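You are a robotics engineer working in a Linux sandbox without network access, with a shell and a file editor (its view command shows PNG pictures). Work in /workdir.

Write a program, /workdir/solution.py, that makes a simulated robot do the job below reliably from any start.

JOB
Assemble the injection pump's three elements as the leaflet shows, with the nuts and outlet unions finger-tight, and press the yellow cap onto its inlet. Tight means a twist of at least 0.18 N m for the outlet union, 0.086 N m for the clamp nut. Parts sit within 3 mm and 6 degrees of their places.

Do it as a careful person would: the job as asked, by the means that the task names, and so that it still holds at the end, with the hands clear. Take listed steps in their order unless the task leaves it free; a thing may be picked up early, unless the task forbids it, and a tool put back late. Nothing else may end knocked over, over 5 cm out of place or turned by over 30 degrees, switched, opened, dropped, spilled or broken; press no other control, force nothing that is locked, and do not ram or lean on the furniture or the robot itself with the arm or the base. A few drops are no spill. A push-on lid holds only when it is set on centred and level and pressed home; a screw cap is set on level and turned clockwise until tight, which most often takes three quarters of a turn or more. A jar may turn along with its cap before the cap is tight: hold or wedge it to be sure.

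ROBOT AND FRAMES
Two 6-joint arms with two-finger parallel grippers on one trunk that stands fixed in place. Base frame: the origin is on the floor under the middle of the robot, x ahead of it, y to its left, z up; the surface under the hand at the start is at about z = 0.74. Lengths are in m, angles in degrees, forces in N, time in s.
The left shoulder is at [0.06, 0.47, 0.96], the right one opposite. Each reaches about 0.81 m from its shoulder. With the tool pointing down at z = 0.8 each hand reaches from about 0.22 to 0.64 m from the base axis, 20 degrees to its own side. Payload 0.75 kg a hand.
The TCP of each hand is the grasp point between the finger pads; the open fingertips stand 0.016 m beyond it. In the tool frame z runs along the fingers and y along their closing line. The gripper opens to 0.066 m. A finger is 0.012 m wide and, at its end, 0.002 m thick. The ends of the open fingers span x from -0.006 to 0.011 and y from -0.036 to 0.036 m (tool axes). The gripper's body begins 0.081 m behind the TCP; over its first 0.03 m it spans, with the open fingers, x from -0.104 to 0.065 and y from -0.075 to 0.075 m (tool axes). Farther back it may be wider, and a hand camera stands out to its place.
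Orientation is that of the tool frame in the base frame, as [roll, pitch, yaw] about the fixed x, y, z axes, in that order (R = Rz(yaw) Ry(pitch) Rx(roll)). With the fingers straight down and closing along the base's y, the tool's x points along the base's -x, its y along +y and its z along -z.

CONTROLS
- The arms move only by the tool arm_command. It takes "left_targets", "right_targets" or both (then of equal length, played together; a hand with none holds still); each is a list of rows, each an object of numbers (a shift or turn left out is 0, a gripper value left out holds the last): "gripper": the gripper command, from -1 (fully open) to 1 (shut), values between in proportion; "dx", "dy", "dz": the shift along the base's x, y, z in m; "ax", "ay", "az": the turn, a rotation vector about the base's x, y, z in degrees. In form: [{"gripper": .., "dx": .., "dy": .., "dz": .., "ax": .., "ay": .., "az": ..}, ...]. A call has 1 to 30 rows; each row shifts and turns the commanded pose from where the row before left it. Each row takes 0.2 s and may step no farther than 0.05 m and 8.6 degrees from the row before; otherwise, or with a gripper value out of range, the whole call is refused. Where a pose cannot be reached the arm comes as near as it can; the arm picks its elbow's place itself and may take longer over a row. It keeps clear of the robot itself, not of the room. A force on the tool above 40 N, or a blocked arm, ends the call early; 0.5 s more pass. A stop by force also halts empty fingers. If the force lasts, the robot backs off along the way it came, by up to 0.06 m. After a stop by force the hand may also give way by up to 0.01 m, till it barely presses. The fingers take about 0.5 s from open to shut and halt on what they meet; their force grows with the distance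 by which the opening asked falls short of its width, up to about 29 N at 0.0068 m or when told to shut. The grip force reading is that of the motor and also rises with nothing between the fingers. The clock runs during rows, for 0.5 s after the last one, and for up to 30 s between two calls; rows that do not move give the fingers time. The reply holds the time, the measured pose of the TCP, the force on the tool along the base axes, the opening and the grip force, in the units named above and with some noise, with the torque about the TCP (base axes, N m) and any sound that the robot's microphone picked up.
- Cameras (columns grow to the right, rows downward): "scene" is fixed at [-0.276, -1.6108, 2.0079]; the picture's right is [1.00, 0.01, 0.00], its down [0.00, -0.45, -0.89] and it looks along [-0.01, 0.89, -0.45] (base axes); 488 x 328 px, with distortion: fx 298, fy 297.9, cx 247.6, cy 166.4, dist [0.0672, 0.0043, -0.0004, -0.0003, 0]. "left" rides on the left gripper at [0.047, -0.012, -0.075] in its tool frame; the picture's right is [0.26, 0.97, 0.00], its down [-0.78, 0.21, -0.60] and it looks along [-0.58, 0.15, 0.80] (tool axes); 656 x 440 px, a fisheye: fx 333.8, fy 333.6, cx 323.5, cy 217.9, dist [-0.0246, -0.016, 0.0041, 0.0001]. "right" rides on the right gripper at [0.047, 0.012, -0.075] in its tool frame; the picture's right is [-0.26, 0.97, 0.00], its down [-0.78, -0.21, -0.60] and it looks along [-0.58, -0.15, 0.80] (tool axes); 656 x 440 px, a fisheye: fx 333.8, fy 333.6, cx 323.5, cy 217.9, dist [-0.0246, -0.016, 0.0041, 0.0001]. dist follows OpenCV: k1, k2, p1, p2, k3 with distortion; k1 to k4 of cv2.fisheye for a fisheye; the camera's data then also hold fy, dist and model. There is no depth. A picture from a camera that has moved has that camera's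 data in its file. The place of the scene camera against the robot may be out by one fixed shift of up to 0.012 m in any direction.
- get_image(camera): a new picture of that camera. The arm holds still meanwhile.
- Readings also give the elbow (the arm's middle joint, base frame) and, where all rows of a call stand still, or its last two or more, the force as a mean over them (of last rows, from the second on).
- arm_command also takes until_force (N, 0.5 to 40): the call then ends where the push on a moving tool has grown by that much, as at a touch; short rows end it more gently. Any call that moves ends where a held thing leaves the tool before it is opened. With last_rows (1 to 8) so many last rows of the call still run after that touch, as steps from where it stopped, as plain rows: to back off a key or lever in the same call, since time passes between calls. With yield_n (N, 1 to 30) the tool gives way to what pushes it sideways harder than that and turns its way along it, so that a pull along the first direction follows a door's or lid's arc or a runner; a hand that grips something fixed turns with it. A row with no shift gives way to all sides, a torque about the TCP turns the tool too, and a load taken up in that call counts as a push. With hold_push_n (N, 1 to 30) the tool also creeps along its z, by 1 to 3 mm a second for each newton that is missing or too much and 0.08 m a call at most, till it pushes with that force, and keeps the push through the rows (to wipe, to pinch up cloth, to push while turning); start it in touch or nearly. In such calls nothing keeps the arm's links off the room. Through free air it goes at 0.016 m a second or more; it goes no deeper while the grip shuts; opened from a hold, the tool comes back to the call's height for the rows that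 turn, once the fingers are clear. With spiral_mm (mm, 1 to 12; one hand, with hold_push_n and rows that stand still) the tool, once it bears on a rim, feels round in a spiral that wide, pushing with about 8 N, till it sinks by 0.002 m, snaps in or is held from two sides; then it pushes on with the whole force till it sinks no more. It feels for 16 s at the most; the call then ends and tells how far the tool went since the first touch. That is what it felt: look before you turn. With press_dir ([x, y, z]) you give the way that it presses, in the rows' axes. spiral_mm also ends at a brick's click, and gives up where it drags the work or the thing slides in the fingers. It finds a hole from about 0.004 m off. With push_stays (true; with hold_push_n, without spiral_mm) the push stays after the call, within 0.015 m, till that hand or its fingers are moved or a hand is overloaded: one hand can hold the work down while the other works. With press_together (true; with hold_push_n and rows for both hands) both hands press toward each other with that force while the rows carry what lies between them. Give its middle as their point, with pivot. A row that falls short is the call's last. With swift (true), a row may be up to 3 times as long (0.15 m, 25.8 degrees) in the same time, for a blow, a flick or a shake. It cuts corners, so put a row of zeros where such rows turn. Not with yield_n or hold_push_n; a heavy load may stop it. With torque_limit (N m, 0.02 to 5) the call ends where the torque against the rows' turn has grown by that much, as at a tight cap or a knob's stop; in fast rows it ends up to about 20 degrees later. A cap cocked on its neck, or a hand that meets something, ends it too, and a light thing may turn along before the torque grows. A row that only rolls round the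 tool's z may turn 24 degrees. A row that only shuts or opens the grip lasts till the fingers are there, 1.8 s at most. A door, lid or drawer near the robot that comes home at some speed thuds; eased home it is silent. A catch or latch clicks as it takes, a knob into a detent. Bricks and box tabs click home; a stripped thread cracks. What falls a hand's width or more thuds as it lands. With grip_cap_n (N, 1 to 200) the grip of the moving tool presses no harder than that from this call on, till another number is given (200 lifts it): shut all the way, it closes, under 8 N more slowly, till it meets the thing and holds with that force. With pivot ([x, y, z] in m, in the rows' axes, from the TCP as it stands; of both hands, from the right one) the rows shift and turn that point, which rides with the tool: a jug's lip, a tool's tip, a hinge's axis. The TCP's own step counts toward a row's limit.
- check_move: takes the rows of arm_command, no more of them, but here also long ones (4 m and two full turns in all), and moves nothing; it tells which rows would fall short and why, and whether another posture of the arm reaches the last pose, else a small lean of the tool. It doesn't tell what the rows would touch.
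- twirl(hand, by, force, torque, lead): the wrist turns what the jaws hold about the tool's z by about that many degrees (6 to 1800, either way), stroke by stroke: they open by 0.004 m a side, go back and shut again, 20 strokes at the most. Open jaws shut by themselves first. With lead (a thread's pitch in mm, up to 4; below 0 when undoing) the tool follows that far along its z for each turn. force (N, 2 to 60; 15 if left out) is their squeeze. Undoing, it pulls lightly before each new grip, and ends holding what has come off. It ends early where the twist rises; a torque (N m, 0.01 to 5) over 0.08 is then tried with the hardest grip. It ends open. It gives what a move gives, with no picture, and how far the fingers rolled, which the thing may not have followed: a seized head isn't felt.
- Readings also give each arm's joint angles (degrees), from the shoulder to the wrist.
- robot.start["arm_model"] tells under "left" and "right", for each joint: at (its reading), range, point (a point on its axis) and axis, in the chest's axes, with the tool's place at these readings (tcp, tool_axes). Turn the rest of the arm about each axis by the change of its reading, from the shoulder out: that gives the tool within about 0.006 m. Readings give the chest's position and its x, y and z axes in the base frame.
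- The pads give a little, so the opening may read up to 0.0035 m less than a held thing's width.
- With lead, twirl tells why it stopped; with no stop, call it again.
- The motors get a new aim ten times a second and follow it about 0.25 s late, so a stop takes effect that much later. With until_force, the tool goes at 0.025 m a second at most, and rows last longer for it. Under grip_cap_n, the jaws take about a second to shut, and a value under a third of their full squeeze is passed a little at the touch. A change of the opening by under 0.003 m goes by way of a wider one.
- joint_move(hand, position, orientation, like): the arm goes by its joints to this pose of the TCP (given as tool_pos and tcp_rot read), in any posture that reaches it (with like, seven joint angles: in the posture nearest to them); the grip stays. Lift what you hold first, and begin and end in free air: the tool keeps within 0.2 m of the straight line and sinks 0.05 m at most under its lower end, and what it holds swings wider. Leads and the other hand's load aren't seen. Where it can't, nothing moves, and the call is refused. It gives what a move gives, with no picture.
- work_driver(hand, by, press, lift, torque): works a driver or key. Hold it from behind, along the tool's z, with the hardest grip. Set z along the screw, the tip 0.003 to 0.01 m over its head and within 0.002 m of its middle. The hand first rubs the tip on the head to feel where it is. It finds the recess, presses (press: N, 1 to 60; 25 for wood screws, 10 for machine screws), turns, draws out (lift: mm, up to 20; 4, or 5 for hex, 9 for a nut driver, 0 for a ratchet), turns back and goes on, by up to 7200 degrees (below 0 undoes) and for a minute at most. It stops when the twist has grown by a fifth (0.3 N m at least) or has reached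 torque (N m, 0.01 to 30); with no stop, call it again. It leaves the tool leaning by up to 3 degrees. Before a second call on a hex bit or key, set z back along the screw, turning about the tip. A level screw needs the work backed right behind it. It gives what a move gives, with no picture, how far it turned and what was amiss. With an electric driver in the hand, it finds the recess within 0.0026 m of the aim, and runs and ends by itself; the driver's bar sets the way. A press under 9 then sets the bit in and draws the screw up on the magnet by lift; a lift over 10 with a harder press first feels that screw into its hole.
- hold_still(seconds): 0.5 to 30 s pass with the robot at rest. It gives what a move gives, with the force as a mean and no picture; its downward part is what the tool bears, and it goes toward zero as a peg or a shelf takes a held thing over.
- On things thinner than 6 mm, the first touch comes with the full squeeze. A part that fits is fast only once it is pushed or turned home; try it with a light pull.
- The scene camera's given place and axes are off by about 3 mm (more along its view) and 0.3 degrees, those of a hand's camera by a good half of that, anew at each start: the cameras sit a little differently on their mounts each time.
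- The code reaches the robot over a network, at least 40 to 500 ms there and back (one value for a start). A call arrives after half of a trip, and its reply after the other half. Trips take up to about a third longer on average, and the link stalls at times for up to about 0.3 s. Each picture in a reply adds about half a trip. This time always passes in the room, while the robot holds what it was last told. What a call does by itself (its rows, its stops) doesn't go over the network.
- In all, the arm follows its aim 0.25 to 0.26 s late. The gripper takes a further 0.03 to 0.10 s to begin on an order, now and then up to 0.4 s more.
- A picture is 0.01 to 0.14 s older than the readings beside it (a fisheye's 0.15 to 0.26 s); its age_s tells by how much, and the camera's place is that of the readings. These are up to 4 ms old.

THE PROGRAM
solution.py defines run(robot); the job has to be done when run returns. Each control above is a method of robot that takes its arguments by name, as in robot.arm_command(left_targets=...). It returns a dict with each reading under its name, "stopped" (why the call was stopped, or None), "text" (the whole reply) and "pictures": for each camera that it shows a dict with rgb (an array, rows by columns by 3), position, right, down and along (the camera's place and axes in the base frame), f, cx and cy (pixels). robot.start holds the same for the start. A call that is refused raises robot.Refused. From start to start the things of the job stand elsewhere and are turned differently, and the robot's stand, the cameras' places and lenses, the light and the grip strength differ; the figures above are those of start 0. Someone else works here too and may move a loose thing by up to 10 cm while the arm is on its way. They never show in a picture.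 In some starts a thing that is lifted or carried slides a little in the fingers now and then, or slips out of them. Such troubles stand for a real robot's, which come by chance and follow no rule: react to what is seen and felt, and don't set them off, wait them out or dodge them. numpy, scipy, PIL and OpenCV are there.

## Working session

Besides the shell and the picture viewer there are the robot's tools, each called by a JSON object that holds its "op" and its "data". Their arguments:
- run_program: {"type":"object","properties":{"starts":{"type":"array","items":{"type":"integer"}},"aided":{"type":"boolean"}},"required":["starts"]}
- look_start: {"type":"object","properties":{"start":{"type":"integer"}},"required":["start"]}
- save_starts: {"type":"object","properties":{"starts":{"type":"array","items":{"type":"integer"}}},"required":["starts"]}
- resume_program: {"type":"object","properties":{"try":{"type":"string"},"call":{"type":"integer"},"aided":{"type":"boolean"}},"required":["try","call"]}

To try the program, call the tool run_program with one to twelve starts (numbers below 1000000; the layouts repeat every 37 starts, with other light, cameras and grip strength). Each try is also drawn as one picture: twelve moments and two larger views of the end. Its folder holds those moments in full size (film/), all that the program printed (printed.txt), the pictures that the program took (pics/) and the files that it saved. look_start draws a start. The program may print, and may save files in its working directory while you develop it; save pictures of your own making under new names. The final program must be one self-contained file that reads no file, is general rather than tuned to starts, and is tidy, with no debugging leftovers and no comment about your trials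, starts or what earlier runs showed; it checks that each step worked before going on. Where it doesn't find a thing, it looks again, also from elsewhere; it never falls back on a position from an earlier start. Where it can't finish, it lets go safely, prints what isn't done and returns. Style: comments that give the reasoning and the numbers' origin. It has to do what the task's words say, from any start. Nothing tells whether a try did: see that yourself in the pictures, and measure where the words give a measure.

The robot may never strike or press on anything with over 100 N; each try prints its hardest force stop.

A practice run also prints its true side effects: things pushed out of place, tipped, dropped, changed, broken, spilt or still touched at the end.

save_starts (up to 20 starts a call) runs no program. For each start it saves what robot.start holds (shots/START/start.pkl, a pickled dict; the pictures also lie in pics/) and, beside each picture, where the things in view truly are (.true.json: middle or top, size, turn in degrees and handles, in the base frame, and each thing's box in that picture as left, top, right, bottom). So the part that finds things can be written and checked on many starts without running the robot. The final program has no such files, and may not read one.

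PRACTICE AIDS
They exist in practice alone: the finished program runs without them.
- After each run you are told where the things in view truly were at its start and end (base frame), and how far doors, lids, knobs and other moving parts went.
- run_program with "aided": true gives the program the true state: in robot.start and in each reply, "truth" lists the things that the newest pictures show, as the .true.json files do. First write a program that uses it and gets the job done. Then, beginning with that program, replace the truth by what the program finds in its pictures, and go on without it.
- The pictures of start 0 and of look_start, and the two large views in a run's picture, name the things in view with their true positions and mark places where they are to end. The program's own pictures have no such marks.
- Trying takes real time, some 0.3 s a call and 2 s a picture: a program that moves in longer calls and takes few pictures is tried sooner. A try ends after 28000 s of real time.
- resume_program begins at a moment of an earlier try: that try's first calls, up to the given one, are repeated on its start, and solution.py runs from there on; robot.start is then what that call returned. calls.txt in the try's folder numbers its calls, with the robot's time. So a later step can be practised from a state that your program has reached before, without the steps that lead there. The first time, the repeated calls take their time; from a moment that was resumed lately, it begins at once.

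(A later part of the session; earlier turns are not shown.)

{"op": "run_program", "data": {"starts": [20,21,22,23,24,25,26,27,28,29,30,31], "aided": true}}

```text
start 20: the program ran to its end; ended at 2122 s after 991 calls; force stops 0; side effects: none; picture: runs/045_start20/film.png
truly, at the start (base frame, m): flanged barrel middle [0.65, 0.363, 0.776], turned -90.0 degrees; valve seat middle [0.442, 0.236, 0.751], turned -78.0 degrees; delivery spring middle [0.489, -0.21, 0.755], turned -81.0 degrees; flanged barrel middle [0.65, 0.305, 0.776], turned -90.0 degrees; valve seat middle [0.536, 0.313, 0.751], turned -93.0 degrees; delivery valve middle [0.495, 0.295, 0.759], turned -90.0 degrees; delivery spring middle [0.497, -0.268, 0.755], turned -69.0 degrees; flanged barrel middle [0.65, 0.247, 0.776], turned -90.0 degrees; valve seat middle [0.667, 0.15, 0.751], turned -64.0 degrees; delivery valve middle [0.495, 0.237, 0.759], turned -90.0 degrees; delivery spring middle [0.495, -0.308, 0.755], turned -90.0 degrees; clamp plate middle [0.65, -0.28, 0.759], turned -90.0 degrees; outlet union middle [0.579, -0.204, 0.769], turned -63.0 degrees; outlet union middle [0.566, -0.26, 0.769], turned -98.0 degrees; outlet union middle [0.566, -0.321, 0.769], turned -106.0 degrees; clamp nut middle [0.413, -0.401, 0.746], turned -68.0 degrees
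truly, at the end (base frame, m): flanged barrel middle [0.565, 0.03, 0.858], turned -91.0 degrees; flanged barrel middle [0.565, 0.08, 0.858], turned -91.0 degrees; clamp plate middle [0.565, 0.029, 0.873], turned -90.0 degrees; outlet union middle [0.565, -0.02, 0.909], turned -98.0 degrees; outlet union middle [0.565, 0.03, 0.909], turned -122.0 degrees; outlet union middle [0.565, 0.08, 0.909], turned -119.0 degrees; clamp nut middle [0.565, 0.12, 0.882], turned 2.0 degrees; dust cap middle [0.507, 0.102, 0.855], turned -115.0 degrees
built 19
wall 2774 (robot 2650) cpu 98 calls 991 pics 112 MB 284

start 21: the program ran to its end; ended at 2028 s after 988 calls; force stops 0; side effects: none; picture: runs/045_start21/film.png
truly, at the start (base frame, m): flanged barrel middle [0.65, 0.363, 0.776], turned -90.0 degrees; valve seat middle [0.555, 0.337, 0.751], turned -110.0 degrees; delivery valve middle [0.495, 0.353, 0.759], turned -90.0 degrees; delivery spring middle [0.495, -0.191, 0.755], turned -76.0 degrees; flanged barrel middle [0.65, 0.305, 0.776], turned -90.0 degrees; valve seat middle [0.437, 0.264, 0.751], turned -116.0 degrees; delivery valve middle [0.495, 0.295, 0.759], turned -90.0 degrees; delivery spring middle [0.489, -0.227, 0.755], turned -89.0 degrees; flanged barrel middle [0.65, 0.247, 0.776], turned -90.0 degrees; valve seat middle [0.558, 0.211, 0.751], turned -54.0 degrees; delivery valve middle [0.495, 0.237, 0.759], turned -90.0 degrees; delivery spring middle [0.494, -0.295, 0.755], turned -78.0 degrees; clamp plate middle [0.65, -0.28, 0.759], turned -90.0 degrees; outlet union middle [0.597, -0.197, 0.769], turned -100.0 degrees; outlet union middle [0.594, -0.283, 0.769], turned -71.0 degrees; outlet union middle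 [0.545, -0.229, 0.769], turned -82.0 degrees
truly, at the end (base frame, m): flanged barrel middle [0.565, 0.03, 0.858], turned -89.0 degrees; flanged barrel middle [0.565, 0.08, 0.858], turned -91.0 degrees; clamp plate middle [0.565, 0.029, 0.873], turned -90.0 degrees; outlet union middle [0.565, 0.08, 0.909], turned -120.0 degrees; outlet union middle [0.565, 0.03, 0.909], turned -121.0 degrees; clamp nut middle [0.565, 0.12, 0.881], turned -72.0 degrees; dust cap middle [0.507, 0.102, 0.855], turned -138.0 degrees
built 19
wall 3061 (robot 2966) cpu 88 calls 988 pics 109 MB 280

start 22: the program ran to its end; ended at 1978 s after 1016 calls; force stops 0; side effects: none; picture: runs/045_start22/film.png
truly, at the start (base frame, m): flanged barrel middle [0.65, 0.363, 0.776], turned -90.0 degrees; delivery valve middle [0.495, 0.353, 0.759], turned -90.0 degrees; delivery spring middle [0.486, -0.197, 0.755], turned -89.0 degrees; valve seat middle [0.541, 0.28, 0.751], turned -117.0 degrees; delivery valve middle [0.495, 0.295, 0.759], turned -90.0 degrees; delivery spring middle [0.496, -0.25, 0.755], turned -89.0 degrees; valve seat middle [0.464, 0.193, 0.751], turned -61.0 degrees; delivery valve middle [0.495, 0.237, 0.759], turned -90.0 degrees; delivery spring middle [0.499, -0.289, 0.755], turned -76.0 degrees; clamp plate middle [0.65, -0.28, 0.759], turned -90.0 degrees; outlet union middle [0.544, -0.201, 0.769], turned -98.0 degrees; outlet union middle [0.58, -0.259, 0.769], turned -83.0 degrees; outlet union middle [0.585, -0.322, 0.769], turned -102.0 degrees; dust cap middle [0.462, 0.301, 0.748], turned -104.0 degrees
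truly, at the end (base frame, m): flanged barrel middle [0.565, 0.08, 0.858], turned -91.0 degrees; flanged barrel middle [0.565, 0.03, 0.858], turned -89.0 degrees; clamp plate middle [0.565, 0.029, 0.873], turned -90.0 degrees; outlet union middle [0.565, 0.08, 0.909], turned -147.0 degrees; outlet union middle [0.565, 0.03, 0.909], turned -146.0 degrees; clamp nut middle [0.565, 0.12, 0.881], turned 16.0 degrees; dust cap middle [0.507, 0.102, 0.855], turned -152.0 degrees
built 19
wall 2935 (robot 2848) cpu 80 calls 1016 pics 111 MB 280

start 23: the program ran to its end; ended at 2087 s after 1014 calls; force stops 0; side effects: none; picture: runs/045_start23/film.png
truly, at the start (base frame, m): flanged barrel middle [0.65, 0.363, 0.776], turned -90.0 degrees; delivery valve middle [0.495, 0.353, 0.759], turned -90.0 degrees; delivery spring middle [0.489, -0.213, 0.755], turned -74.0 degrees; flanged barrel middle [0.65, 0.305, 0.776], turned -90.0 degrees; delivery valve middle [0.495, 0.295, 0.759], turned -90.0 degrees; delivery spring middle [0.488, -0.259, 0.755], turned -89.0 degrees; flanged barrel middle [0.65, 0.247, 0.776], turned -90.0 degrees; delivery valve middle [0.495, 0.237, 0.759], turned -90.0 degrees; clamp plate middle [0.65, -0.28, 0.759], turned -90.0 degrees; outlet union middle [0.451, -0.145, 0.769], turned -77.0 degrees; outlet union middle [0.556, -0.255, 0.769], turned -99.0 degrees; outlet union middle [0.594, -0.343, 0.769], turned -84.0 degrees; dust cap middle [0.473, 0.435, 0.748], turned -75.0 degrees
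truly, at the end (base frame, m): flanged barrel middle [0.565, 0.03, 0.858], turned -89.0 degrees; flanged barrel middle [0.565, 0.08, 0.858], turned -91.0 degrees; clamp plate middle [0.565, 0.029, 0.873], turned -90.0 degrees; outlet union middle [0.565, 0.03, 0.909], turned -63.0 degrees; outlet union middle [0.565, 0.08, 0.909], turned -123.0 degrees; outlet union middle [0.565, -0.02, 0.909], turned -160.0 degrees; clamp nut middle [0.565, 0.12, 0.881], turned -46.0 degrees; dust cap middle [0.507, 0.102, 0.855], turned -106.0 degrees
built 19
wall 3086 (robot 2971) cpu 98 calls 1014 pics 115 MB 280

start 24: the program ran to its end; ended at 2261 s after 1050 calls; force stops 0; side effects: none; picture: runs/045_start24/film.png
truly, at the start (base frame, m): flanged barrel middle [0.65, 0.363, 0.776], turned -90.0 degrees; valve seat middle [0.574, 0.367, 0.751], turned -79.0 degrees; delivery spring middle [0.493, -0.209, 0.755], turned -86.0 degrees; flanged barrel middle [0.65, 0.305, 0.776], turned -90.0 degrees; valve seat middle [0.577, 0.197, 0.751], turned -95.0 degrees; delivery valve middle [0.495, 0.295, 0.759], turned -90.0 degrees; delivery spring middle [0.499, -0.271, 0.755], turned -87.0 degrees; flanged barrel middle [0.65, 0.247, 0.776], turned -90.0 degrees; valve seat middle [0.564, 0.254, 0.751], turned -103.0 degrees; delivery valve middle [0.495, 0.237, 0.759], turned -90.0 degrees; delivery spring middle [0.495, -0.308, 0.755], turned -90.0 degrees; clamp plate middle [0.65, -0.28, 0.759], turned -90.0 degrees; outlet union middle [0.573, -0.185, 0.769], turned -79.0 degrees; outlet union middle [0.55, -0.281, 0.769], turned -107.0 degrees; outlet union middle [0.597, -0.301, 0.769], turned -84.0 degrees; clamp nut middle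 [0.368, -0.369, 0.746], turned -78.0 degrees
truly, at the end (base frame, m): flanged barrel middle [0.565, 0.03, 0.858], turned -90.0 degrees; flanged barrel middle [0.565, 0.08, 0.858], turned -91.0 degrees; clamp plate middle [0.565, 0.029, 0.873], turned -90.0 degrees; outlet union middle [0.565, 0.08, 0.909], turned -123.0 degrees; outlet union middle [0.565, 0.03, 0.909], turned -68.0 degrees; clamp nut middle [0.565, 0.12, 0.881], turned -48.0 degrees; dust cap middle [0.507, 0.102, 0.855], turned -146.0 degrees
clamp plate: the clamp plate slipped out
built 19
wall 3204 (robot 3060) cpu 114 calls 1050 pics 118 MB 280

start 25: the program ran to its end; ended at 2284 s after 973 calls; force stops 0; side effects: none; picture: runs/045_start25/film.png
truly, at the start (base frame, m): flanged barrel middle [0.65, 0.363, 0.776], turned -90.0 degrees; valve seat middle [0.565, 0.368, 0.751], turned -71.0 degrees; delivery spring middle [0.502, -0.203, 0.755], turned -95.0 degrees; flanged barrel middle [0.65, 0.305, 0.776], turned -90.0 degrees; valve seat middle [0.452, 0.259, 0.751], turned -71.0 degrees; delivery valve middle [0.495, 0.295, 0.759], turned -90.0 degrees; delivery spring middle [0.5, -0.236, 0.755], turned -95.0 degrees; flanged barrel middle [0.65, 0.247, 0.776], turned -90.0 degrees; valve seat middle [0.593, 0.283, 0.751], turned -92.0 degrees; delivery spring middle [0.503, -0.282, 0.755], turned -75.0 degrees; clamp plate middle [0.65, -0.28, 0.759], turned -90.0 degrees; outlet union middle [0.553, -0.215, 0.769], turned -87.0 degrees; outlet union middle [0.593, -0.267, 0.769], turned -73.0 degrees; outlet union middle [0.546, -0.316, 0.769], turned -90.0 degrees; clamp nut middle [0.42, -0.363, 0.746], turned -68.0 degrees; clamp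 nut middle [0.482, -0.389, 0.746], turned -116.0 degrees
truly, at the end (base frame, m): flanged barrel middle [0.565, 0.03, 0.858], turned -90.0 degrees; flanged barrel middle [0.565, 0.08, 0.858], turned -91.0 degrees; clamp plate middle [0.565, 0.029, 0.873], turned -90.0 degrees; outlet union middle [0.565, 0.03, 0.909], turned -122.0 degrees; outlet union middle [0.565, 0.08, 0.909], turned -122.0 degrees; outlet union middle [0.565, -0.02, 0.909], turned -43.0 degrees; clamp nut middle [0.565, 0.12, 0.881], turned -47.0 degrees; dust cap middle [0.507, 0.102, 0.855], turned -135.0 degrees
built 19
wall 3277 (robot 3165) cpu 99 calls 973 pics 109 MB 284

start 26: the program ran to its end; ended at 2121 s after 978 calls; force stops 0; side effects: none; picture: runs/045_start26/film.png
truly, at the start (base frame, m): flanged barrel middle [0.65, 0.363, 0.776], turned -90.0 degrees; valve seat middle [0.456, 0.252, 0.751], turned -98.0 degrees; delivery valve middle [0.495, 0.353, 0.759], turned -90.0 degrees; delivery spring middle [0.495, -0.192, 0.755], turned -90.0 degrees; flanged barrel middle [0.65, 0.305, 0.776], turned -90.0 degrees; valve seat middle [0.445, 0.182, 0.751], turned -120.0 degrees; delivery valve middle [0.495, 0.295, 0.759], turned -90.0 degrees; delivery spring middle [0.488, -0.267, 0.755], turned -90.0 degrees; flanged barrel middle [0.65, 0.247, 0.776], turned -90.0 degrees; valve seat middle [0.538, 0.241, 0.751], turned -82.0 degrees; delivery valve middle [0.495, 0.237, 0.759], turned -90.0 degrees; delivery spring middle [0.489, -0.298, 0.755], turned -89.0 degrees; clamp plate middle [0.65, -0.28, 0.759], turned -90.0 degrees; outlet union middle [0.581, -0.188, 0.769], turned -94.0 degrees; outlet union middle [0.581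, -0.243, 0.769], turned -82.0 degrees; outlet union middle [0.598, -0.299, 0.769], turned -94.0 degrees
truly, at the end (base frame, m): flanged barrel middle [0.565, 0.03, 0.858], turned -89.0 degrees; flanged barrel middle [0.565, 0.08, 0.858], turned -91.0 degrees; clamp plate middle [0.565, 0.029, 0.873], turned -90.0 degrees; outlet union middle [0.565, -0.02, 0.909], turned -162.0 degrees; outlet union middle [0.565, 0.08, 0.909], turned -121.0 degrees; outlet union middle [0.565, 0.03, 0.909], turned -121.0 degrees; clamp nut middle [0.565, 0.12, 0.881], turned -65.0 degrees; dust cap middle [0.507, 0.102, 0.855], turned -133.0 degrees
built 19
wall 3006 (robot 2913) cpu 77 calls 978 pics 109 MB 265

start 27: the program ran to its end; ended at 1966 s after 905 calls; force stops 0; side effects: none; picture: runs/045_start27/film.png
truly, at the start (base frame, m): flanged barrel middle [0.65, 0.363, 0.776], turned -90.0 degrees; delivery valve middle [0.495, 0.353, 0.759], turned -90.0 degrees; delivery spring middle [0.503, -0.196, 0.755], turned -87.0 degrees; flanged barrel middle [0.65, 0.305, 0.776], turned -90.0 degrees; valve seat middle [0.459, 0.202, 0.751], turned -71.0 degrees; delivery valve middle [0.495, 0.295, 0.759], turned -90.0 degrees; delivery spring middle [0.499, -0.278, 0.755], turned -91.0 degrees; flanged barrel middle [0.65, 0.247, 0.776], turned -90.0 degrees; valve seat middle [0.543, 0.265, 0.751], turned -68.0 degrees; delivery valve middle [0.495, 0.237, 0.759], turned -90.0 degrees; delivery spring middle [0.495, -0.308, 0.755], turned -90.0 degrees; clamp plate middle [0.65, -0.28, 0.759], turned -90.0 degrees; outlet union middle [0.676, -0.126, 0.769], turned -89.0 degrees; outlet union middle [0.557, -0.284, 0.769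], turned -92.0 degrees; outlet union middle [0.596, -0.231, 0.769], turned -107.0 degrees; clamp nut middle [0.39, -0.315, 0.746], turned -81.0 degrees
truly, at the end (base frame, m): flanged barrel middle [0.565, 0.03, 0.858], turned -90.0 degrees; delivery valve middle [0.495, 0.353, 0.759], turned -90.0 degrees; flanged barrel middle [0.65, 0.305, 0.776], turned -90.0 degrees; valve seat middle [0.566, 0.079, 0.885], turned -38.0 degrees; delivery valve middle [0.566, 0.079, 0.895], turned -71.0 degrees; flanged barrel middle [0.565, 0.08, 0.858], turned -90.0 degrees; valve seat middle [0.579, 0.308, 0.749], turned -98.0 degrees; delivery spring middle [0.495, -0.308, 0.755], turned -90.0 degrees; clamp plate middle [0.565, 0.03, 0.873], turned -90.0 degrees; outlet union middle [0.372, 0.036, 0.753], turned 68.0 degrees; outlet union middle [0.565, 0.03, 0.909], turned -28.0 degrees; outlet union middle [0.596, -0.231, 0.769], turned -107.0 degrees; dust cap middle [0.507, 0.102, 0.855], turned -101.0 degrees
FAILED barrel at y = -50 mm ValueError('list.remove(x): x not in list')
valve seat at y = 0 mm: the valve seat slipped out
outlet union at y = 50 mm: the outlet union does not go in
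outlet union at y = 50 mm: the hand has met something
outlet union at y = 50 mm: the hand has met something
outlet union at y = 50 mm: the hand has met something
FAILED outlet union at y = 50 mm Trouble('the outlet union at y = 50 mm could not be fitted')
built 13
wall 2620 (robot 2490) cpu 106 calls 905 pics 125 MB 396

start 28: the program ran to its end; ended at 2407 s after 1025 calls; force stops 0; side effects: none; picture: runs/045_start28/film.png
truly, at the start (base frame, m): flanged barrel middle [0.65, 0.363, 0.776], turned -90.0 degrees; valve seat middle [0.444, 0.344, 0.751], turned -108.0 degrees; delivery valve middle [0.495, 0.353, 0.759], turned -90.0 degrees; delivery spring middle [0.501, -0.212, 0.755], turned -91.0 degrees; flanged barrel middle [0.65, 0.305, 0.776], turned -90.0 degrees; valve seat middle [0.674, 0.193, 0.751], turned -130.0 degrees; delivery valve middle [0.495, 0.295, 0.759], turned -90.0 degrees; delivery spring middle [0.493, -0.279, 0.755], turned -89.0 degrees; flanged barrel middle [0.65, 0.247, 0.776], turned -90.0 degrees; valve seat middle [0.55, 0.255, 0.751], turned -91.0 degrees; delivery valve middle [0.495, 0.237, 0.759], turned -90.0 degrees; delivery spring middle [0.486, -0.306, 0.755], turned -86.0 degrees; clamp plate middle [0.65, -0.28, 0.759], turned -90.0 degrees; outlet union middle [0.564, -0.187, 0.769], turned -86.0 degrees; outlet union middle [0.56, -0.235, 0.769], turned -87.0 degrees; outlet union middle [0.443, -0.267, 0.769], turned -95.0 degrees
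truly, at the end (base frame, m): flanged barrel middle [0.565, 0.03, 0.858], turned -89.0 degrees; flanged barrel middle [0.565, 0.08, 0.858], turned -91.0 degrees; clamp plate middle [0.565, 0.029, 0.873], turned -90.0 degrees; outlet union middle [0.565, 0.08, 0.909], turned -123.0 degrees; outlet union middle [0.565, 0.03, 0.909], turned -122.0 degrees; clamp nut middle [0.565, 0.12, 0.881], turned -36.0 degrees; dust cap middle [0.507, 0.102, 0.855], turned -106.0 degrees
delivery valve at y = -50 mm: the delivery valve slipped out
built 19
wall 3421 (robot 3311) cpu 100 calls 1025 pics 118 MB 280

start 29: the program ran to its end; ended at 1927 s after 975 calls; force stops 0; side effects: none; picture: runs/045_start29/film.png
truly, at the start (base frame, m): flanged barrel middle [0.65, 0.363, 0.776], turned -90.0 degrees; valve seat middle [0.564, 0.351, 0.751], turned -113.0 degrees; delivery valve middle [0.495, 0.353, 0.759], turned -90.0 degrees; delivery spring middle [0.494, -0.22, 0.755], turned -78.0 degrees; flanged barrel middle [0.65, 0.305, 0.776], turned -90.0 degrees; valve seat middle [0.566, 0.284, 0.751], turned -71.0 degrees; delivery valve middle [0.495, 0.295, 0.759], turned -90.0 degrees; delivery spring middle [0.495, -0.25, 0.755], turned -90.0 degrees; flanged barrel middle [0.65, 0.247, 0.776], turned -90.0 degrees; valve seat middle [0.605, 0.196, 0.751], turned -77.0 degrees; delivery valve middle [0.495, 0.237, 0.759], turned -90.0 degrees; delivery spring middle [0.487, -0.285, 0.755], turned -89.0 degrees; clamp plate middle [0.65, -0.28, 0.759], turned -90.0 degrees; outlet union middle [0.437, -0.063, 0.769], turned -107.0 degrees; outlet union middle [0.576, -0.249, 0.769], turned -85.0 degrees; outlet union middle [0.577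, -0.3, 0.769], turned -76.0 degrees
truly, at the end (base frame, m): flanged barrel middle [0.565, 0.03, 0.858], turned -89.0 degrees; flanged barrel middle [0.565, 0.08, 0.858], turned -91.0 degrees; clamp plate middle [0.565, 0.03, 0.873], turned -90.0 degrees; outlet union middle [0.565, 0.03, 0.909], turned -122.0 degrees; outlet union middle [0.565, -0.02, 0.909], turned -41.0 degrees; outlet union middle [0.565, 0.08, 0.909], turned -123.0 degrees; clamp nut middle [0.565, 0.12, 0.881], turned -46.0 degrees; dust cap middle [0.507, 0.102, 0.855], turned -155.0 degrees
built 19
wall 2947 (robot 2831) cpu 91 calls 975 pics 108 MB 264

start 30: the program ran to its end; ended at 2169 s after 1098 calls; force stops 0; side effects: none; picture: runs/045_start30/film.png
truly, at the start (base frame, m): flanged barrel middle [0.65, 0.363, 0.776], turned -90.0 degrees; valve seat middle [0.531, 0.256, 0.751], turned -105.0 degrees; delivery valve middle [0.495, 0.353, 0.759], turned -90.0 degrees; delivery spring middle [0.504, -0.195, 0.755], turned -87.0 degrees; flanged barrel middle [0.65, 0.305, 0.776], turned -90.0 degrees; valve seat middle [0.452, 0.159, 0.751], turned -113.0 degrees; delivery valve middle [0.495, 0.295, 0.759], turned -90.0 degrees; delivery spring middle [0.5, -0.223, 0.755], turned -88.0 degrees; flanged barrel middle [0.65, 0.247, 0.776], turned -90.0 degrees; valve seat middle [0.576, 0.235, 0.751], turned -81.0 degrees; delivery valve middle [0.495, 0.237, 0.759], turned -90.0 degrees; delivery spring middle [0.493, -0.278, 0.755], turned -82.0 degrees; clamp plate middle [0.65, -0.28, 0.759], turned -90.0 degrees; outlet union middle [0.554, -0.204, 0.769], turned -86.0 degrees; outlet union middle [0.574, -0.272, 0.769], turned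 -111.0 degrees; outlet union middle [0.575, -0.332, 0.769], turned -82.0 degrees
truly, at the end (base frame, m): flanged barrel middle [0.565, 0.03, 0.858], turned -91.0 degrees; flanged barrel middle [0.565, 0.08, 0.858], turned -91.0 degrees; clamp plate middle [0.651, -0.23, 0.758], turned -90.0 degrees; outlet union middle [0.565, 0.08, 0.909], turned -123.0 degrees; outlet union middle [0.565, 0.03, 0.909], turned -143.0 degrees; clamp nut middle [0.385, -0.385, 0.746], turned -100.0 degrees; clamp nut middle [0.484, -0.382, 0.746], turned -111.0 degrees; dust cap middle [0.507, 0.102, 0.855], turned -159.0 degrees
clamp plate: a pose is out of reach
clamp plate: the clamp plate slipped out
clamp plate: the clamp plate is no longer where it was
clamp plate: the clamp plate is no longer where it was
clamp plate: no clamp plate was found
clamp plate: no clamp plate was found
clamp plate: no clamp plate was found
FAILED clamp plate Trouble('the clamp plate could not be fitted')
built 16
wall 2781 (robot 2458) cpu 294 calls 1098 pics 205 MB 394

start 31: the program ran to its end; ended at 2718 s after 1360 calls; force stops 0; side effects: none; picture: runs/045_start31/film.png
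truly, at the start (base frame, m): flanged barrel middle [0.65, 0.363, 0.776], turned -90.0 degrees; valve seat middle [0.534, 0.363, 0.751], turned -54.0 degrees; delivery valve middle [0.495, 0.353, 0.759], turned -90.0 degrees; delivery spring middle [0.5, -0.201, 0.755], turned -94.0 degrees; flanged barrel middle [0.65, 0.305, 0.776], turned -90.0 degrees; valve seat middle [0.529, 0.25, 0.751], turned -89.0 degrees; delivery valve middle [0.495, 0.295, 0.759], turned -90.0 degrees; delivery spring middle [0.489, -0.265, 0.755], turned -89.0 degrees; flanged barrel middle [0.65, 0.247, 0.776], turned -90.0 degrees; valve seat middle [0.621, 0.199, 0.751], turned -116.0 degrees; delivery valve middle [0.495, 0.237, 0.759], turned -90.0 degrees; delivery spring middle [0.504, -0.307, 0.755], turned -92.0 degrees; clamp plate middle [0.65, -0.28, 0.759], turned -90.0 degrees; outlet union middle [0.59, -0.22, 0.769], turned -96.0 degrees; outlet union middle [0.542, -0.211, 0.769], turned -83.0 degrees; outlet union middle [0.578, -0.276, 0.769], turned -120.0 degrees
truly, at the end (base frame, m): delivery valve middle [0.495, 0.353, 0.759], turned -90.0 degrees; flanged barrel middle [0.565, 0.03, 0.858], turned -89.0 degrees; valve seat middle [0.391, 0.008, 0.749], turned 119.0 degrees; flanged barrel middle [0.565, 0.08, 0.858], turned -91.0 degrees; clamp plate middle [0.566, 0.03, 0.873], turned -90.0 degrees; outlet union middle [0.565, -0.02, 0.909], turned -161.0 degrees; outlet union middle [0.542, -0.211, 0.769], turned -83.0 degrees; outlet union middle [0.565, 0.03, 0.909], turned -60.0 degrees; clamp nut middle [0.565, 0.12, 0.881], turned -43.0 degrees; dust cap middle [0.507, 0.102, 0.855], turned -106.0 degrees
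valve seat at y = 0 mm: the valve seat slipped out
valve seat at y = 50 mm: the valve seat is no longer where it was
valve seat at y = 50 mm: the valve seat is no longer where it was
valve seat at y = 50 mm: no valve seat was found
valve seat at y = 50 mm: no valve seat was found
valve seat at y = 50 mm: no valve seat was found
FAILED valve seat at y = 50 mm Trouble('the valve seat at y = 50 mm could not be fitted')
built 15
wall 3264 (robot 2992) cpu 247 calls 1360 pics 246 MB 403
```

```bash
cd /workdir; grep -v '^[0-9]* *~' runs/045_start27/notes.txt | grep -v carried | cut -c1-175 | awk 'NR<=48'; echo ...; grep -v '^[0-9]* *~' runs/045_start27/notes.txt | grep -v carried| grep -A110 -e '----- outlet union at y = 50' | cut -c1-175 | grep -v '^ '
```

```text
73 missing []
73 == ck survey call 73 t 113.70 wall 148
73 ----- barrel at y = -50 mm
73 rake outlet union [673.5 -136.2 770.1] [-11.3 -64.0 0.0] 4.06
73 fetch right outlet union 4.06 40.00 51.74 0.0310 20.00
76 inspect [0.7 0.3 0.5 0.0 0.0 -1.6] 0.68 239 T[-1.2 -1.3 -1.0] y-89 t0 z-123
77 hone [-0.7 1.9 -1.2 0.1 0.3 0.0]
78 hone [-1.5 0.7 -1.7 0.3 0.5 0.4]
79 hone [-0.5 0.7 -0.6 0.5 0.3 0.5]
81 closed 13.10 [0.8 -1.6 1.6 -0.7 -0.4 -0.4]
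84 in hand [2.0 0.2 0.7 -0.2 -1.7 3.9] 0.65 334 T[-0.3 -1.2 -1.7] y-84 t1 z-84
87 in hand [-0.1 0.1 0.1 0.2 -0.3 0.9] 0.66 329 T[-0.3 -0.5 -2.6] y-88 t19 z-80
88 hone [0.1 0.6 0.1 0.1 0.0 -0.3]
88 FAILED Traceback (most recent call last):
  File "/workdir/dev/harness.py", line 115, in full
    try: B.mount(place)
  File "/workdir/lib.py", line 2054, in mount
    return self.attempt(place)
  File "/workdir/lib.py", line 2016, in attempt
    self.rake_out()
  File "/workdir/lib.py", line 1927, in rake_out
    if not any(self.handiness(part, part.pose) < 1 and self.rake(part) for part in behind):
  File "/workdir/lib.py", line 1927, in <genexpr>
    if not any(self.handiness(part, part.pose) < 1 and self.rake(part) for part in behind):
  File "/workdir/lib.py", line 1914, in rake
    self.loose.remove(part)
ValueError: list.remove(x): x not in list

92 in hand [-0.1 0.1 0.0 0.1 0.1 0.2] 0.65 328 T[-1.1 -0.9 -1.7] y-89 t19 z-73
95 in hand [0.0 -0.2 -0.1 -0.1 -0.1 -0.3] 0.66 330 T[0.3 -0.9 -0.9] y-39 t1 z-95
96 hone [0.7 0.1 -1.3 0.1 0.0 -0.3]
97 down [1.1 -0.9 1.2 -0.2 -0.3 0.1]
100 == ck p00 call 100 t 179.80 wall 220
100 ----- barrel at y = 0 mm
100 plan 10.60
101 fetch left barrel 10.60 35.00 -40.98 0.0363 0.0189
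104 inspect [0.0 0.0 0.7 0.0 0.0 -0.2] 0.60 223 T[0.8 -0.6 -1.2] y-90 t0 z-117
105 hone [0.8 -0.1 -0.8 -0.4 -0.2 -0.1]
107 closed 29.00 [-1.1 0.0 0.7 0.6 0.3 -0.1]
110 in hand [1.2 -0.6 0.1 -1.3 -1.9 1.5] 0.61 358 T[0.5 -1.0 -1.2] y-89 t1 z-81
116 in hand [-0.3 0.2 0.1 0.1 0.2 0.2] 0.53 359 T[-0.1 -0.1 0.2] y-90 t0 z10
116 pump [0.1 0.3 0.5 0.1 0.0 0.0] 0.74 651
116 hone [-1.2 0.3 -6.3 0.1 0.2 -0.3]
117 hone [0.9 0.4 0.2 -0.3 -0.4 0.1]
118 hone [-0.4 -0.1 0.8 -0.3 -0.2 -0.3]
119   at 26.00 [-0.2 0.0 26.6 0.2 0.0]
120   at 15.00 [-0.5 0.2 14.6 0.0 -0.1]
121   at 4.00 [-0.2 -0.2 2.9 0.0 -0.1]
...
772 ----- outlet union at y = 50 mm
772 plan 10.37
773 fetch left outlet union 10.37 30.00 -40.98 0.00 0.0189
776 inspect [-1.0 -2.5 -1.2 -0.1 0.0 0.0] 0.48 233 T[-0.6 1.3 1.7] y-39 t0 z-123
777 hone [1.0 -1.3 -1.5 -0.4 0.1 0.3]
778 hone [-0.5 0.0 -2.0 0.0 0.4 0.1]
779 hone [-0.4 0.0 -0.8 -0.1 0.4 0.1]
781 closed 25.30 [0.3 0.1 0.7 0.1 -0.4 -0.1]
784 in hand [1.1 -0.9 -14.4 -1.7 -1.7 -2.4] 0.24 336 T[0.5 4.4 -18.1] y-46 t2 z-120
787 !! arm_command thud None []
790 in hand [0.0 1.7 -22.4 3.3 1.0 -1.9] 0.28 345 T[-1.2 1.7 -10.4] y15 t4 z34
790 pump [0.3 0.0 0.1 0.1 0.0 0.0] 0.54 562
790 hone [-0.4 -1.2 -5.7 0.1 0.0 -0.1]
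791 hone [0.9 0.6 -1.4 0.1 -0.5 0.3]
792 hone [0.8 0.4 0.3 0.0 -0.6 0.2]
793 hone [0.4 0.7 0.3 -0.1 -0.4 0.1]
795   at 31.00 [0.8 -2.1 39.4 -0.3 -0.7]
797   rubbed [1.9 -2.7 38.5 -0.7 -1.0]
799   rubbed [1.7 -2.5 38.5 -0.6 -0.9]
801   rubbed [1.6 -2.7 38.4 -0.7 -0.9]
804 in hand [0.6 0.4 -13.9 1.1 -0.3 -1.8] 0.27 337 T[-2.9 1.6 -18.4] y16 t0 z33
804 pump [0.3 0.1 0.3 0.0 0.0 0.0] 0.52 573
808 pump [0.7 -0.1 0.6 0.0 0.0 0.0] 0.58 243
808 watched [-0.8 1.2 -0.2 1.1 -0.5 -0.3] 0.22 448
808 hone [-1.3 0.5 -3.0 -0.1 0.0 -0.1]
809 hone [-0.7 0.7 -3.0 -0.1 0.0 0.0]
810 hone [0.2 -0.1 1.8 -0.5 -0.5 0.0]
811   at 31.00 [0.0 -1.7 38.5 -0.3 -0.4]
813   rubbed [0.4 -1.8 38.5 -0.4 -0.6]
815   rubbed [0.4 -1.9 38.5 -0.6 -0.8]
817   rubbed [0.4 -2.0 38.5 -0.6 -0.7]
820 in hand [-1.5 1.2 -17.8 0.9 1.9 -1.1] 0.26 335 T[0.3 0.0 -14.6] y16 t1 z27
820 pump [0.0 -0.3 0.2 0.0 0.0 0.0] 0.50 596
824 pump [0.7 0.1 0.1 0.0 0.0 0.0] 0.55 265
824 watched [0.1 0.3 -1.1 1.1 -0.2 -0.3] 0.23 454
824 hone [-0.3 -0.7 1.9 -0.5 0.1 -0.2]
825 hone [0.4 -0.7 -0.3 -0.5 0.0 -0.1]
826 hone [-1.2 0.2 -2.1 -0.2 0.5 -0.1]
827 hone [0.4 0.5 0.8 -0.2 -0.1 -0.2]
829   at 31.00 [0.5 -1.2 38.6 -0.2 -0.6]
831   rubbed [0.9 -1.3 38.7 -0.5 -0.8]
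833   rubbed [0.8 -1.3 38.6 -0.5 -0.7]
835   rubbed [0.9 -1.5 38.7 -0.5 -0.8]
835 TROUBLE lib.Trouble: the outlet union does not go in ['mount', 'attempt', 'insert', 'insert']
835 == ck trouble835 call 835 t 1826.80 wall 2458
839 in hand [2.6 -0.9 -13.3 -2.2 -4.9 -0.2] 0.29 324 T[-0.1 0.4 -19.8] y16 t0 z72
842 in hand [0.5 0.7 -12.8 1.5 -0.3 -2.1] 0.25 337 T[-2.7 1.8 -19.2] y36 t2 z-123
843 hone [-8.6 3.0 -21.2 1.0 1.4 0.4]
844 hone [-9.6 3.9 -21.2 1.0 1.4 0.2]
844 TROUBLE lib.Trouble: the hand has met something ['mount', 'clear_hands', 'put_away', 'set_down', 'hone']
844 == ck trouble844 call 844 t 1848.70 wall 2490
848 in hand [-1.5 0.7 -7.4 0.4 2.1 0.1] 0.21 360 T[-5.8 1.8 -17.1] y37 t10 z-85
851 in hand [0.1 0.6 -20.7 0.6 0.3 -0.8] 0.23 347 T[-6.2 2.9 -3.6] y37 t10 z-121
852 hone [-9.2 4.1 -20.4 1.6 1.5 0.3]
853 hone [-10.6 4.6 -19.9 1.5 1.6 0.2]
853 TROUBLE lib.Trouble: the hand has met something ['mount', 'clear_hands', 'put_away', 'set_down', 'hone']
853 == ck trouble853 call 853 t 1865.80 wall 2511
857 in hand [0.2 -0.1 -10.5 1.2 1.4 0.2] 0.18 340 T[-12.2 5.3 -11.4] y37 t23 z-86
860 in hand [1.7 -0.7 -12.1 0.0 -1.4 1.0] 0.17 329 T[-13.2 5.3 -9.5] y38 t24 z-121
861 hone [-10.2 3.3 -15.1 1.1 0.9 -0.1]
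862 hone [-11.7 3.3 -14.3 1.6 1.3 -0.1]
862 TROUBLE lib.Trouble: the hand has met something ['mount', 'clear_hands', 'put_away', 'set_down', 'hone']
862 == ck trouble862 call 862 t 1883.00 wall 2531
862 FAILED Traceback (most recent call last):
lib.Trouble: the outlet union at y = 50 mm could not be fitted

866 in hand [0.9 -0.2 -1.9 0.6 -0.1 1.0] 0.17 356 T[-17.8 6.4 -15.6] y42 t39 z-87
869 in hand [0.1 0.0 0.5 -0.1 -1.5 1.9] 0.18 356 T[-16.4 6.2 -17.8] y42 t40 z-117
870 hone [-4.4 1.0 -9.6 0.8 0.6 -0.2]
871 hone [-5.3 1.2 -8.6 0.8 0.5 -0.3]
872 hone [-2.0 1.3 -2.8 0.4 -0.1 -0.2]
873 hone [-0.5 0.7 -1.8 0.0 -0.4 0.2]
874 down [2.0 -1.4 2.0 -0.1 -0.3 -0.1]
877 == ck p17 call 877 t 1909.30 wall 2562
877 ----- dust cap
877 plan 11.92
877 fetch left dust cap 11.92 15.00 -40.98 0.0127 0.0189
880 inspect [0.3 0.0 -0.1 0.0 0.0 0.0] 0.82 82 T[1.5 -0.6 0.1] y-60 t0 z-123
881 hone [1.6 -0.6 -1.2 0.0 -0.4 -0.1]
882 hone [-0.4 -0.8 -1.2 0.0 0.1 -0.2]
884 closed 19.10 [0.1 0.6 1.0 0.0 0.0 0.3]
887 in hand [0.5 0.1 1.4 0.2 -1.1 0.0] 0.64 129 T[1.1 -1.0 -0.3] y-61 t0 z-83
891 in hand [-0.6 0.5 0.7 0.6 0.4 0.0] 0.61 130 T[0.1 -0.6 -0.3] y-101 t1 z9
891 pump [-0.9 0.4 0.7 0.0 0.0 -0.1] 0.54 286
891 hone [-1.7 -0.3 -6.8 -0.9 -0.3 -0.1]
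892 hone [-0.7 -0.2 -1.6 -0.6 -0.1 -0.1]
893 hone [0.1 -0.2 -1.1 -0.6 -0.3 -0.1]
894   at 3.00 [-0.4 -0.2 4.7 -0.1 0.1]
895   at 3.00 [-0.3 -0.1 3.6 -0.1 0.1]
897 !! arm_command snap None []
897 pressed 4 snap
902 pump [-1.1 0.3 1.1 0.0 0.0 0.0] 0.53 322
902 locate [0.1 0.4 -0.4 0.5 0.4 0.0] 0.69 84 T[0.9 -0.6 -1.4] y-101 t0 z-16
902 == ck p18 call 902 t 1955.50 wall 2613
```

```bash
cd /workdir && grep -v '^[0-9]* *~' runs/045_start30/notes.txt | grep -A75 -e '----- clamp plate' | cut -c1-215 | grep -v '^ ' | head -62; echo; echo ==== 24;  grep -v '^[0-9]* *~' runs/045_start24/notes.txt | grep -A32 -e '----- clamp plate' | cut -c1-175 | grep -v '^ '| grep -v hone
```

```text
180 ----- clamp plate
180 plan 0.68
181 fetch right clamp plate 0.68 50.73 89.51 0.0677 0.0229
184 inspect [-0.8 -2.2 2.4 -0.3 -0.2 0.1] 0.45 710 T[-0.1 -47.5 -1.9] y-90 t0 z-107
185 hone [1.0 1.3 -0.6 0.6 -0.4 -0.4]
186 hone [0.5 1.1 1.0 0.5 -0.1 -0.4]
188 closed 43.60 [-0.6 -1.1 -1.4 -0.5 0.0 0.5]
191 in hand [-0.3 1.2 3.0 17.7 1.5 3.0] 0.44 1034 T[2.4 -46.9 -16.1] y-87 t17 z-113
191 TROUBLE lib.Trouble: a pose is out of reach ['mount', 'attempt', 'insert', 'insert', 'carry', 'travel', 'path_for']
191 == ck trouble191 call 191 t 341.90 wall 436
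193 !! arm_command None stopped in row 14 (right hand): the held thing left the tool; the commanded pose is now the measured one []
193 TROUBLE lib.Trouble: the clamp plate slipped out ['mount', 'clear_hands', 'withdraw', 'glide', 'follow', 'follow', 'play', 'order', 'check_hold']
193 == ck trouble193 call 193 t 348.90 wall 442
209   candidate clamp plate 0.79 0.00 [709.1 -279.3 745.0] 0.93 T[0.4 0.7 -0.9] y-88 t0 z-123
209 found clamp plate 0.79 [709.1 -279.3 745.0]
209   candidate clamp plate 0.79 0.00 [709.1 -279.3 745.0] 0.93 T[0.4 0.7 -0.9] y-88 t0 z-123
209   candidate clamp plate 0.78 0.00 [709.1 -279.3 745.0] 0.93 T[0.4 0.7 -0.9] y-88 t0 z-123
209   candidate clamp plate 0.78 0.00 [709.1 -279.3 745.0] 0.90 T[0.4 0.7 -0.9] y-88 t0 z-123
209 plan -inf
209 fetch right clamp plate 15.18 30.00 -0.42 0.93 0.37
212 inspect [0.0 -0.3 1.0 0.1 -0.9 0.1] 0.78 848 T[0.4 1.1 -1.9] y-88 t0 z-123
213 hone [-0.4 -1.5 -1.6 -0.1 0.0 0.0]
214 hone [-0.1 -0.2 0.1 0.3 -0.1 0.1]
216 closed 17.90 [0.7 0.1 1.8 -0.2 0.2 -0.3]
219 in hand [0.4 -0.1 -1.3 -0.7 -1.1 0.1] 0.56 1267 T[-0.1 1.4 -2.1] y-88 t1 z-89
219 carried [708.2 707.2 700.7 687.5 671.6 659.5 652.9 -278.6 -275.1 -266.4 -254.2 -243.3 -237.2 -235.7 781.5 790.0 800.4 806.8 805.5 798.9 789.0]
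222 in hand [0.1 0.0 0.0 0.0 -0.2 -0.3] 0.63 1267 T[-0.1 0.7 -1.4] y-90 t0 z-81
223 hone [1.4 -0.1 1.5 0.0 -0.3 -0.2]
224 down [-0.3 0.7 -1.1 0.2 0.0 0.3]
227 plan -1.09
227 fetch right outlet union 12.48 15.00 59.50 0.0329 0.0229
230 inspect [0.6 0.4 0.3 -0.1 0.0 5.8] 0.46 241 T[-2.3 0.1 0.6] y-82 t0 z-123
231 hone [0.0 0.8 -1.8 0.1 -0.3 0.3]
232 hone [0.2 0.9 0.1 0.3 -0.3 -0.1]
234 closed 25.50 [-0.3 -0.6 -1.1 -0.2 0.4 0.1]
237 in hand [-1.0 -1.0 1.0 0.0 -0.4 1.0] 0.48 373 T[-0.6 0.5 -0.6] y-82 t0 z-84
237 carried [575.9 534.5 432.3 361.0 351.7 364.6 380.0 -335.3 -338.0 -311.9 -236.2 -132.3 -16.4 20.0 780.6 779.8 778.3 777.2 774.7 771.0 770.0]
240 in hand [-0.1 -0.1 0.4 0.2 -0.3 0.3] 0.53 377 T[0.0 -0.9 -0.3] y-60 t1 z-94
241 hone [-0.4 -0.4 -2.4 -0.2 0.2 -0.1]
242 down [0.8 0.8 1.0 0.0 -0.1 0.2]
245 plan 2.54
245 fetch right clamp plate 2.54 50.73 89.51 0.00 0.0229
248 inspect [-1.0 -3.5 -2.9 0.3 -0.1 -0.1] 0.41 677 T[0.2 4.4 -0.1] y-90 t5 z-117
248 TROUBLE lib.Trouble: the clamp plate is no longer where it was ['mount', 'attempt', 'bring', 'fetch', 'inspect']
248 == ck trouble248 call 248 t 461.60 wall 570
262   candidate clamp plate 0.50 0.15 [652.8 -234.1 759.3] 4.08 T[-0.9 0.0 -0.2] y-90 t5 z-117
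286   candidate clamp plate 0.46 0.15 [653.0 -234.2 757.9] 4.84 T[-1.1 0.0 1.2] y-90 t5 z-117
323   candidate clamp plate 0.46 0.15 [653.0 -234.2 757.9] 4.84 T[-1.1 0.0 1.2] y-90 t5 z-117
323 found clamp plate 0.46 [653.0 -234.2 757.9]
323 plan -3.43
324 fetch right clamp plate 13.10 20.00 -0.42 4.84 0.37
327 inspect [-0.9 -1.0 2.4 -0.1 -0.4 -0.2] 0.65 870 T[-0.2 1.1 -1.2] y-90 t5 z-117
328 hone [-0.9 0.2 -2.4 0.0 0.3 0.1]
329 hone [0.6 1.0 1.5 0.2 -0.2 0.2]
331 closed 20.40 [-0.8 -0.1 -0.8 -0.1 0.2 -0.2]
334 in hand [-0.1 0.0 -1.1 -0.6 -1.7 -0.4] 0.56 1298 T[-0.1 0.3 -1.2] y-90 t4 z-80
334 carried [651.2 651.2 651.8 652.3 652.3 652.8 652.9 -235.2 -235.2 -235.1 -235.3 -235.3 -235.5 -235.7 792.8 792.8 791.6 790.3 790.3 789.4 789.0]
337 in hand [0.0 0.0 -0.1 0.0 -0.1 0.0] 0.55 1299 T[0.1 0.9 -1.9] y-90 t1 z-78
338 hone [3.7 1.7 4.2 0.5 -0.8 -0.3]
339 hone [1.4 0.7 3.2 0.2 -0.2 0.1]
340 hone [0.9 0.3 1.4 0.2 0.0 -0.4]
341 down [1.6 1.3 -0.5 0.3 -0.4 0.0]

==== 24
171 ----- clamp plate
171 plan -inf
172 fetch right outlet union 11.74 15.00 60.69 0.0292 0.0084
175 inspect [0.5 -0.2 0.3 0.1 0.0 -1.3] 0.64 226 T[-1.4 -0.6 -1.3] y-84 t0 z-123
179 closed 25.20 [0.4 -0.3 0.3 0.0 0.1 0.0]
182 in hand [0.9 -0.3 0.9 0.0 -0.2 0.1] 0.63 355 T[-1.9 -0.9 -2.1] y-84 t0 z-84
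182 carried [606.0 613.0 596.4 539.8 439.4 393.5 380.0 -292.4 -280.5 -201.3 -100.3 3.7 24.9 20.0 785.1 822.9 903.9 931.0 878.1 812.1 770.0]
185 in hand [0.0 0.0 0.1 0.1 -0.2 0.3] 0.60 355 T[-0.4 0.2 -1.8] y0 t1 z-99
187 down [0.6 1.6 2.7 0.2 0.1 0.0]
190 plan 0.66
190 fetch right clamp plate 0.66 51.41 90.69 0.0192 0.0084
193 inspect [0.5 -1.3 2.7 -0.2 -0.2 -0.2] 0.74 718 T[-2.1 0.4 -2.7] y-90 t0 z-107
197 closed 43.40 [-0.9 -1.0 -0.1 -0.2 -0.2 0.2]
200 in hand [0.3 0.6 0.8 0.2 0.1 0.1] 0.74 837 T[-2.1 0.3 -2.7] y-89 t1 z-75
200 carried [655.8 660.5 662.8 644.5 594.2 573.5 568.2 -274.4 -267.0 -199.8 -116.0 -3.3 30.1 36.8 796.5 817.4 883.3 931.0 958.8 944.9 924.2]
201 !! arm_command None stopped in row 9 (right hand): the held thing left the tool; the commanded pose is now the measured one []
201 TROUBLE lib.Trouble: the clamp plate slipped out ['mount', 'attempt', 'insert', 'insert', 'carry', 'travel', 'follow', 'follow', 'play', 'order', 'check_hold']
201 == ck trouble201 call 201 t 399.90 wall 461
217   candidate clamp plate 0.86 0.00 [665.8 -274.5 761.1] 0.0690 T[-0.8 -0.6 -0.9] y-91 t0 z-107
217 found clamp plate 0.86 [665.8 -274.5 761.1]
217   candidate clamp plate 0.80 0.00 [665.8 -274.5 761.1] 0.22 T[-0.8 -0.6 -0.9] y-91 t0 z-107
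217   candidate clamp plate 0.80 0.00 [665.8 -274.5 761.2] 0.22 T[-0.8 -0.6 -1.0] y-91 t0 z-107
217   candidate clamp plate 0.78 0.00 [665.8 -274.5 761.2] 0.20 T[-0.8 -0.6 -1.0] y-91 t0 z-107
217   candidate clamp plate 0.66 0.0268 [666.5 -224.4 760.2] 0.0397 T[-2.1 -50.6 0.0] y-91 t0 z-107
217   candidate clamp plate 0.58 0.00 [666.0 -324.5 760.8] 0.0577 T[-0.4 49.4 -0.6] y-91 t0 z-107
217   candidate clamp plate 0.47 0.09 [733.5 -19.7 767.7] 26.37 T--
217   candidate clamp plate 0.37 0.12 [737.9 -61.6 766.4] 29.59 T--
217   candidate clamp plate 0.37 0.11 [737.6 -29.4 766.8] 26.61 T--
```

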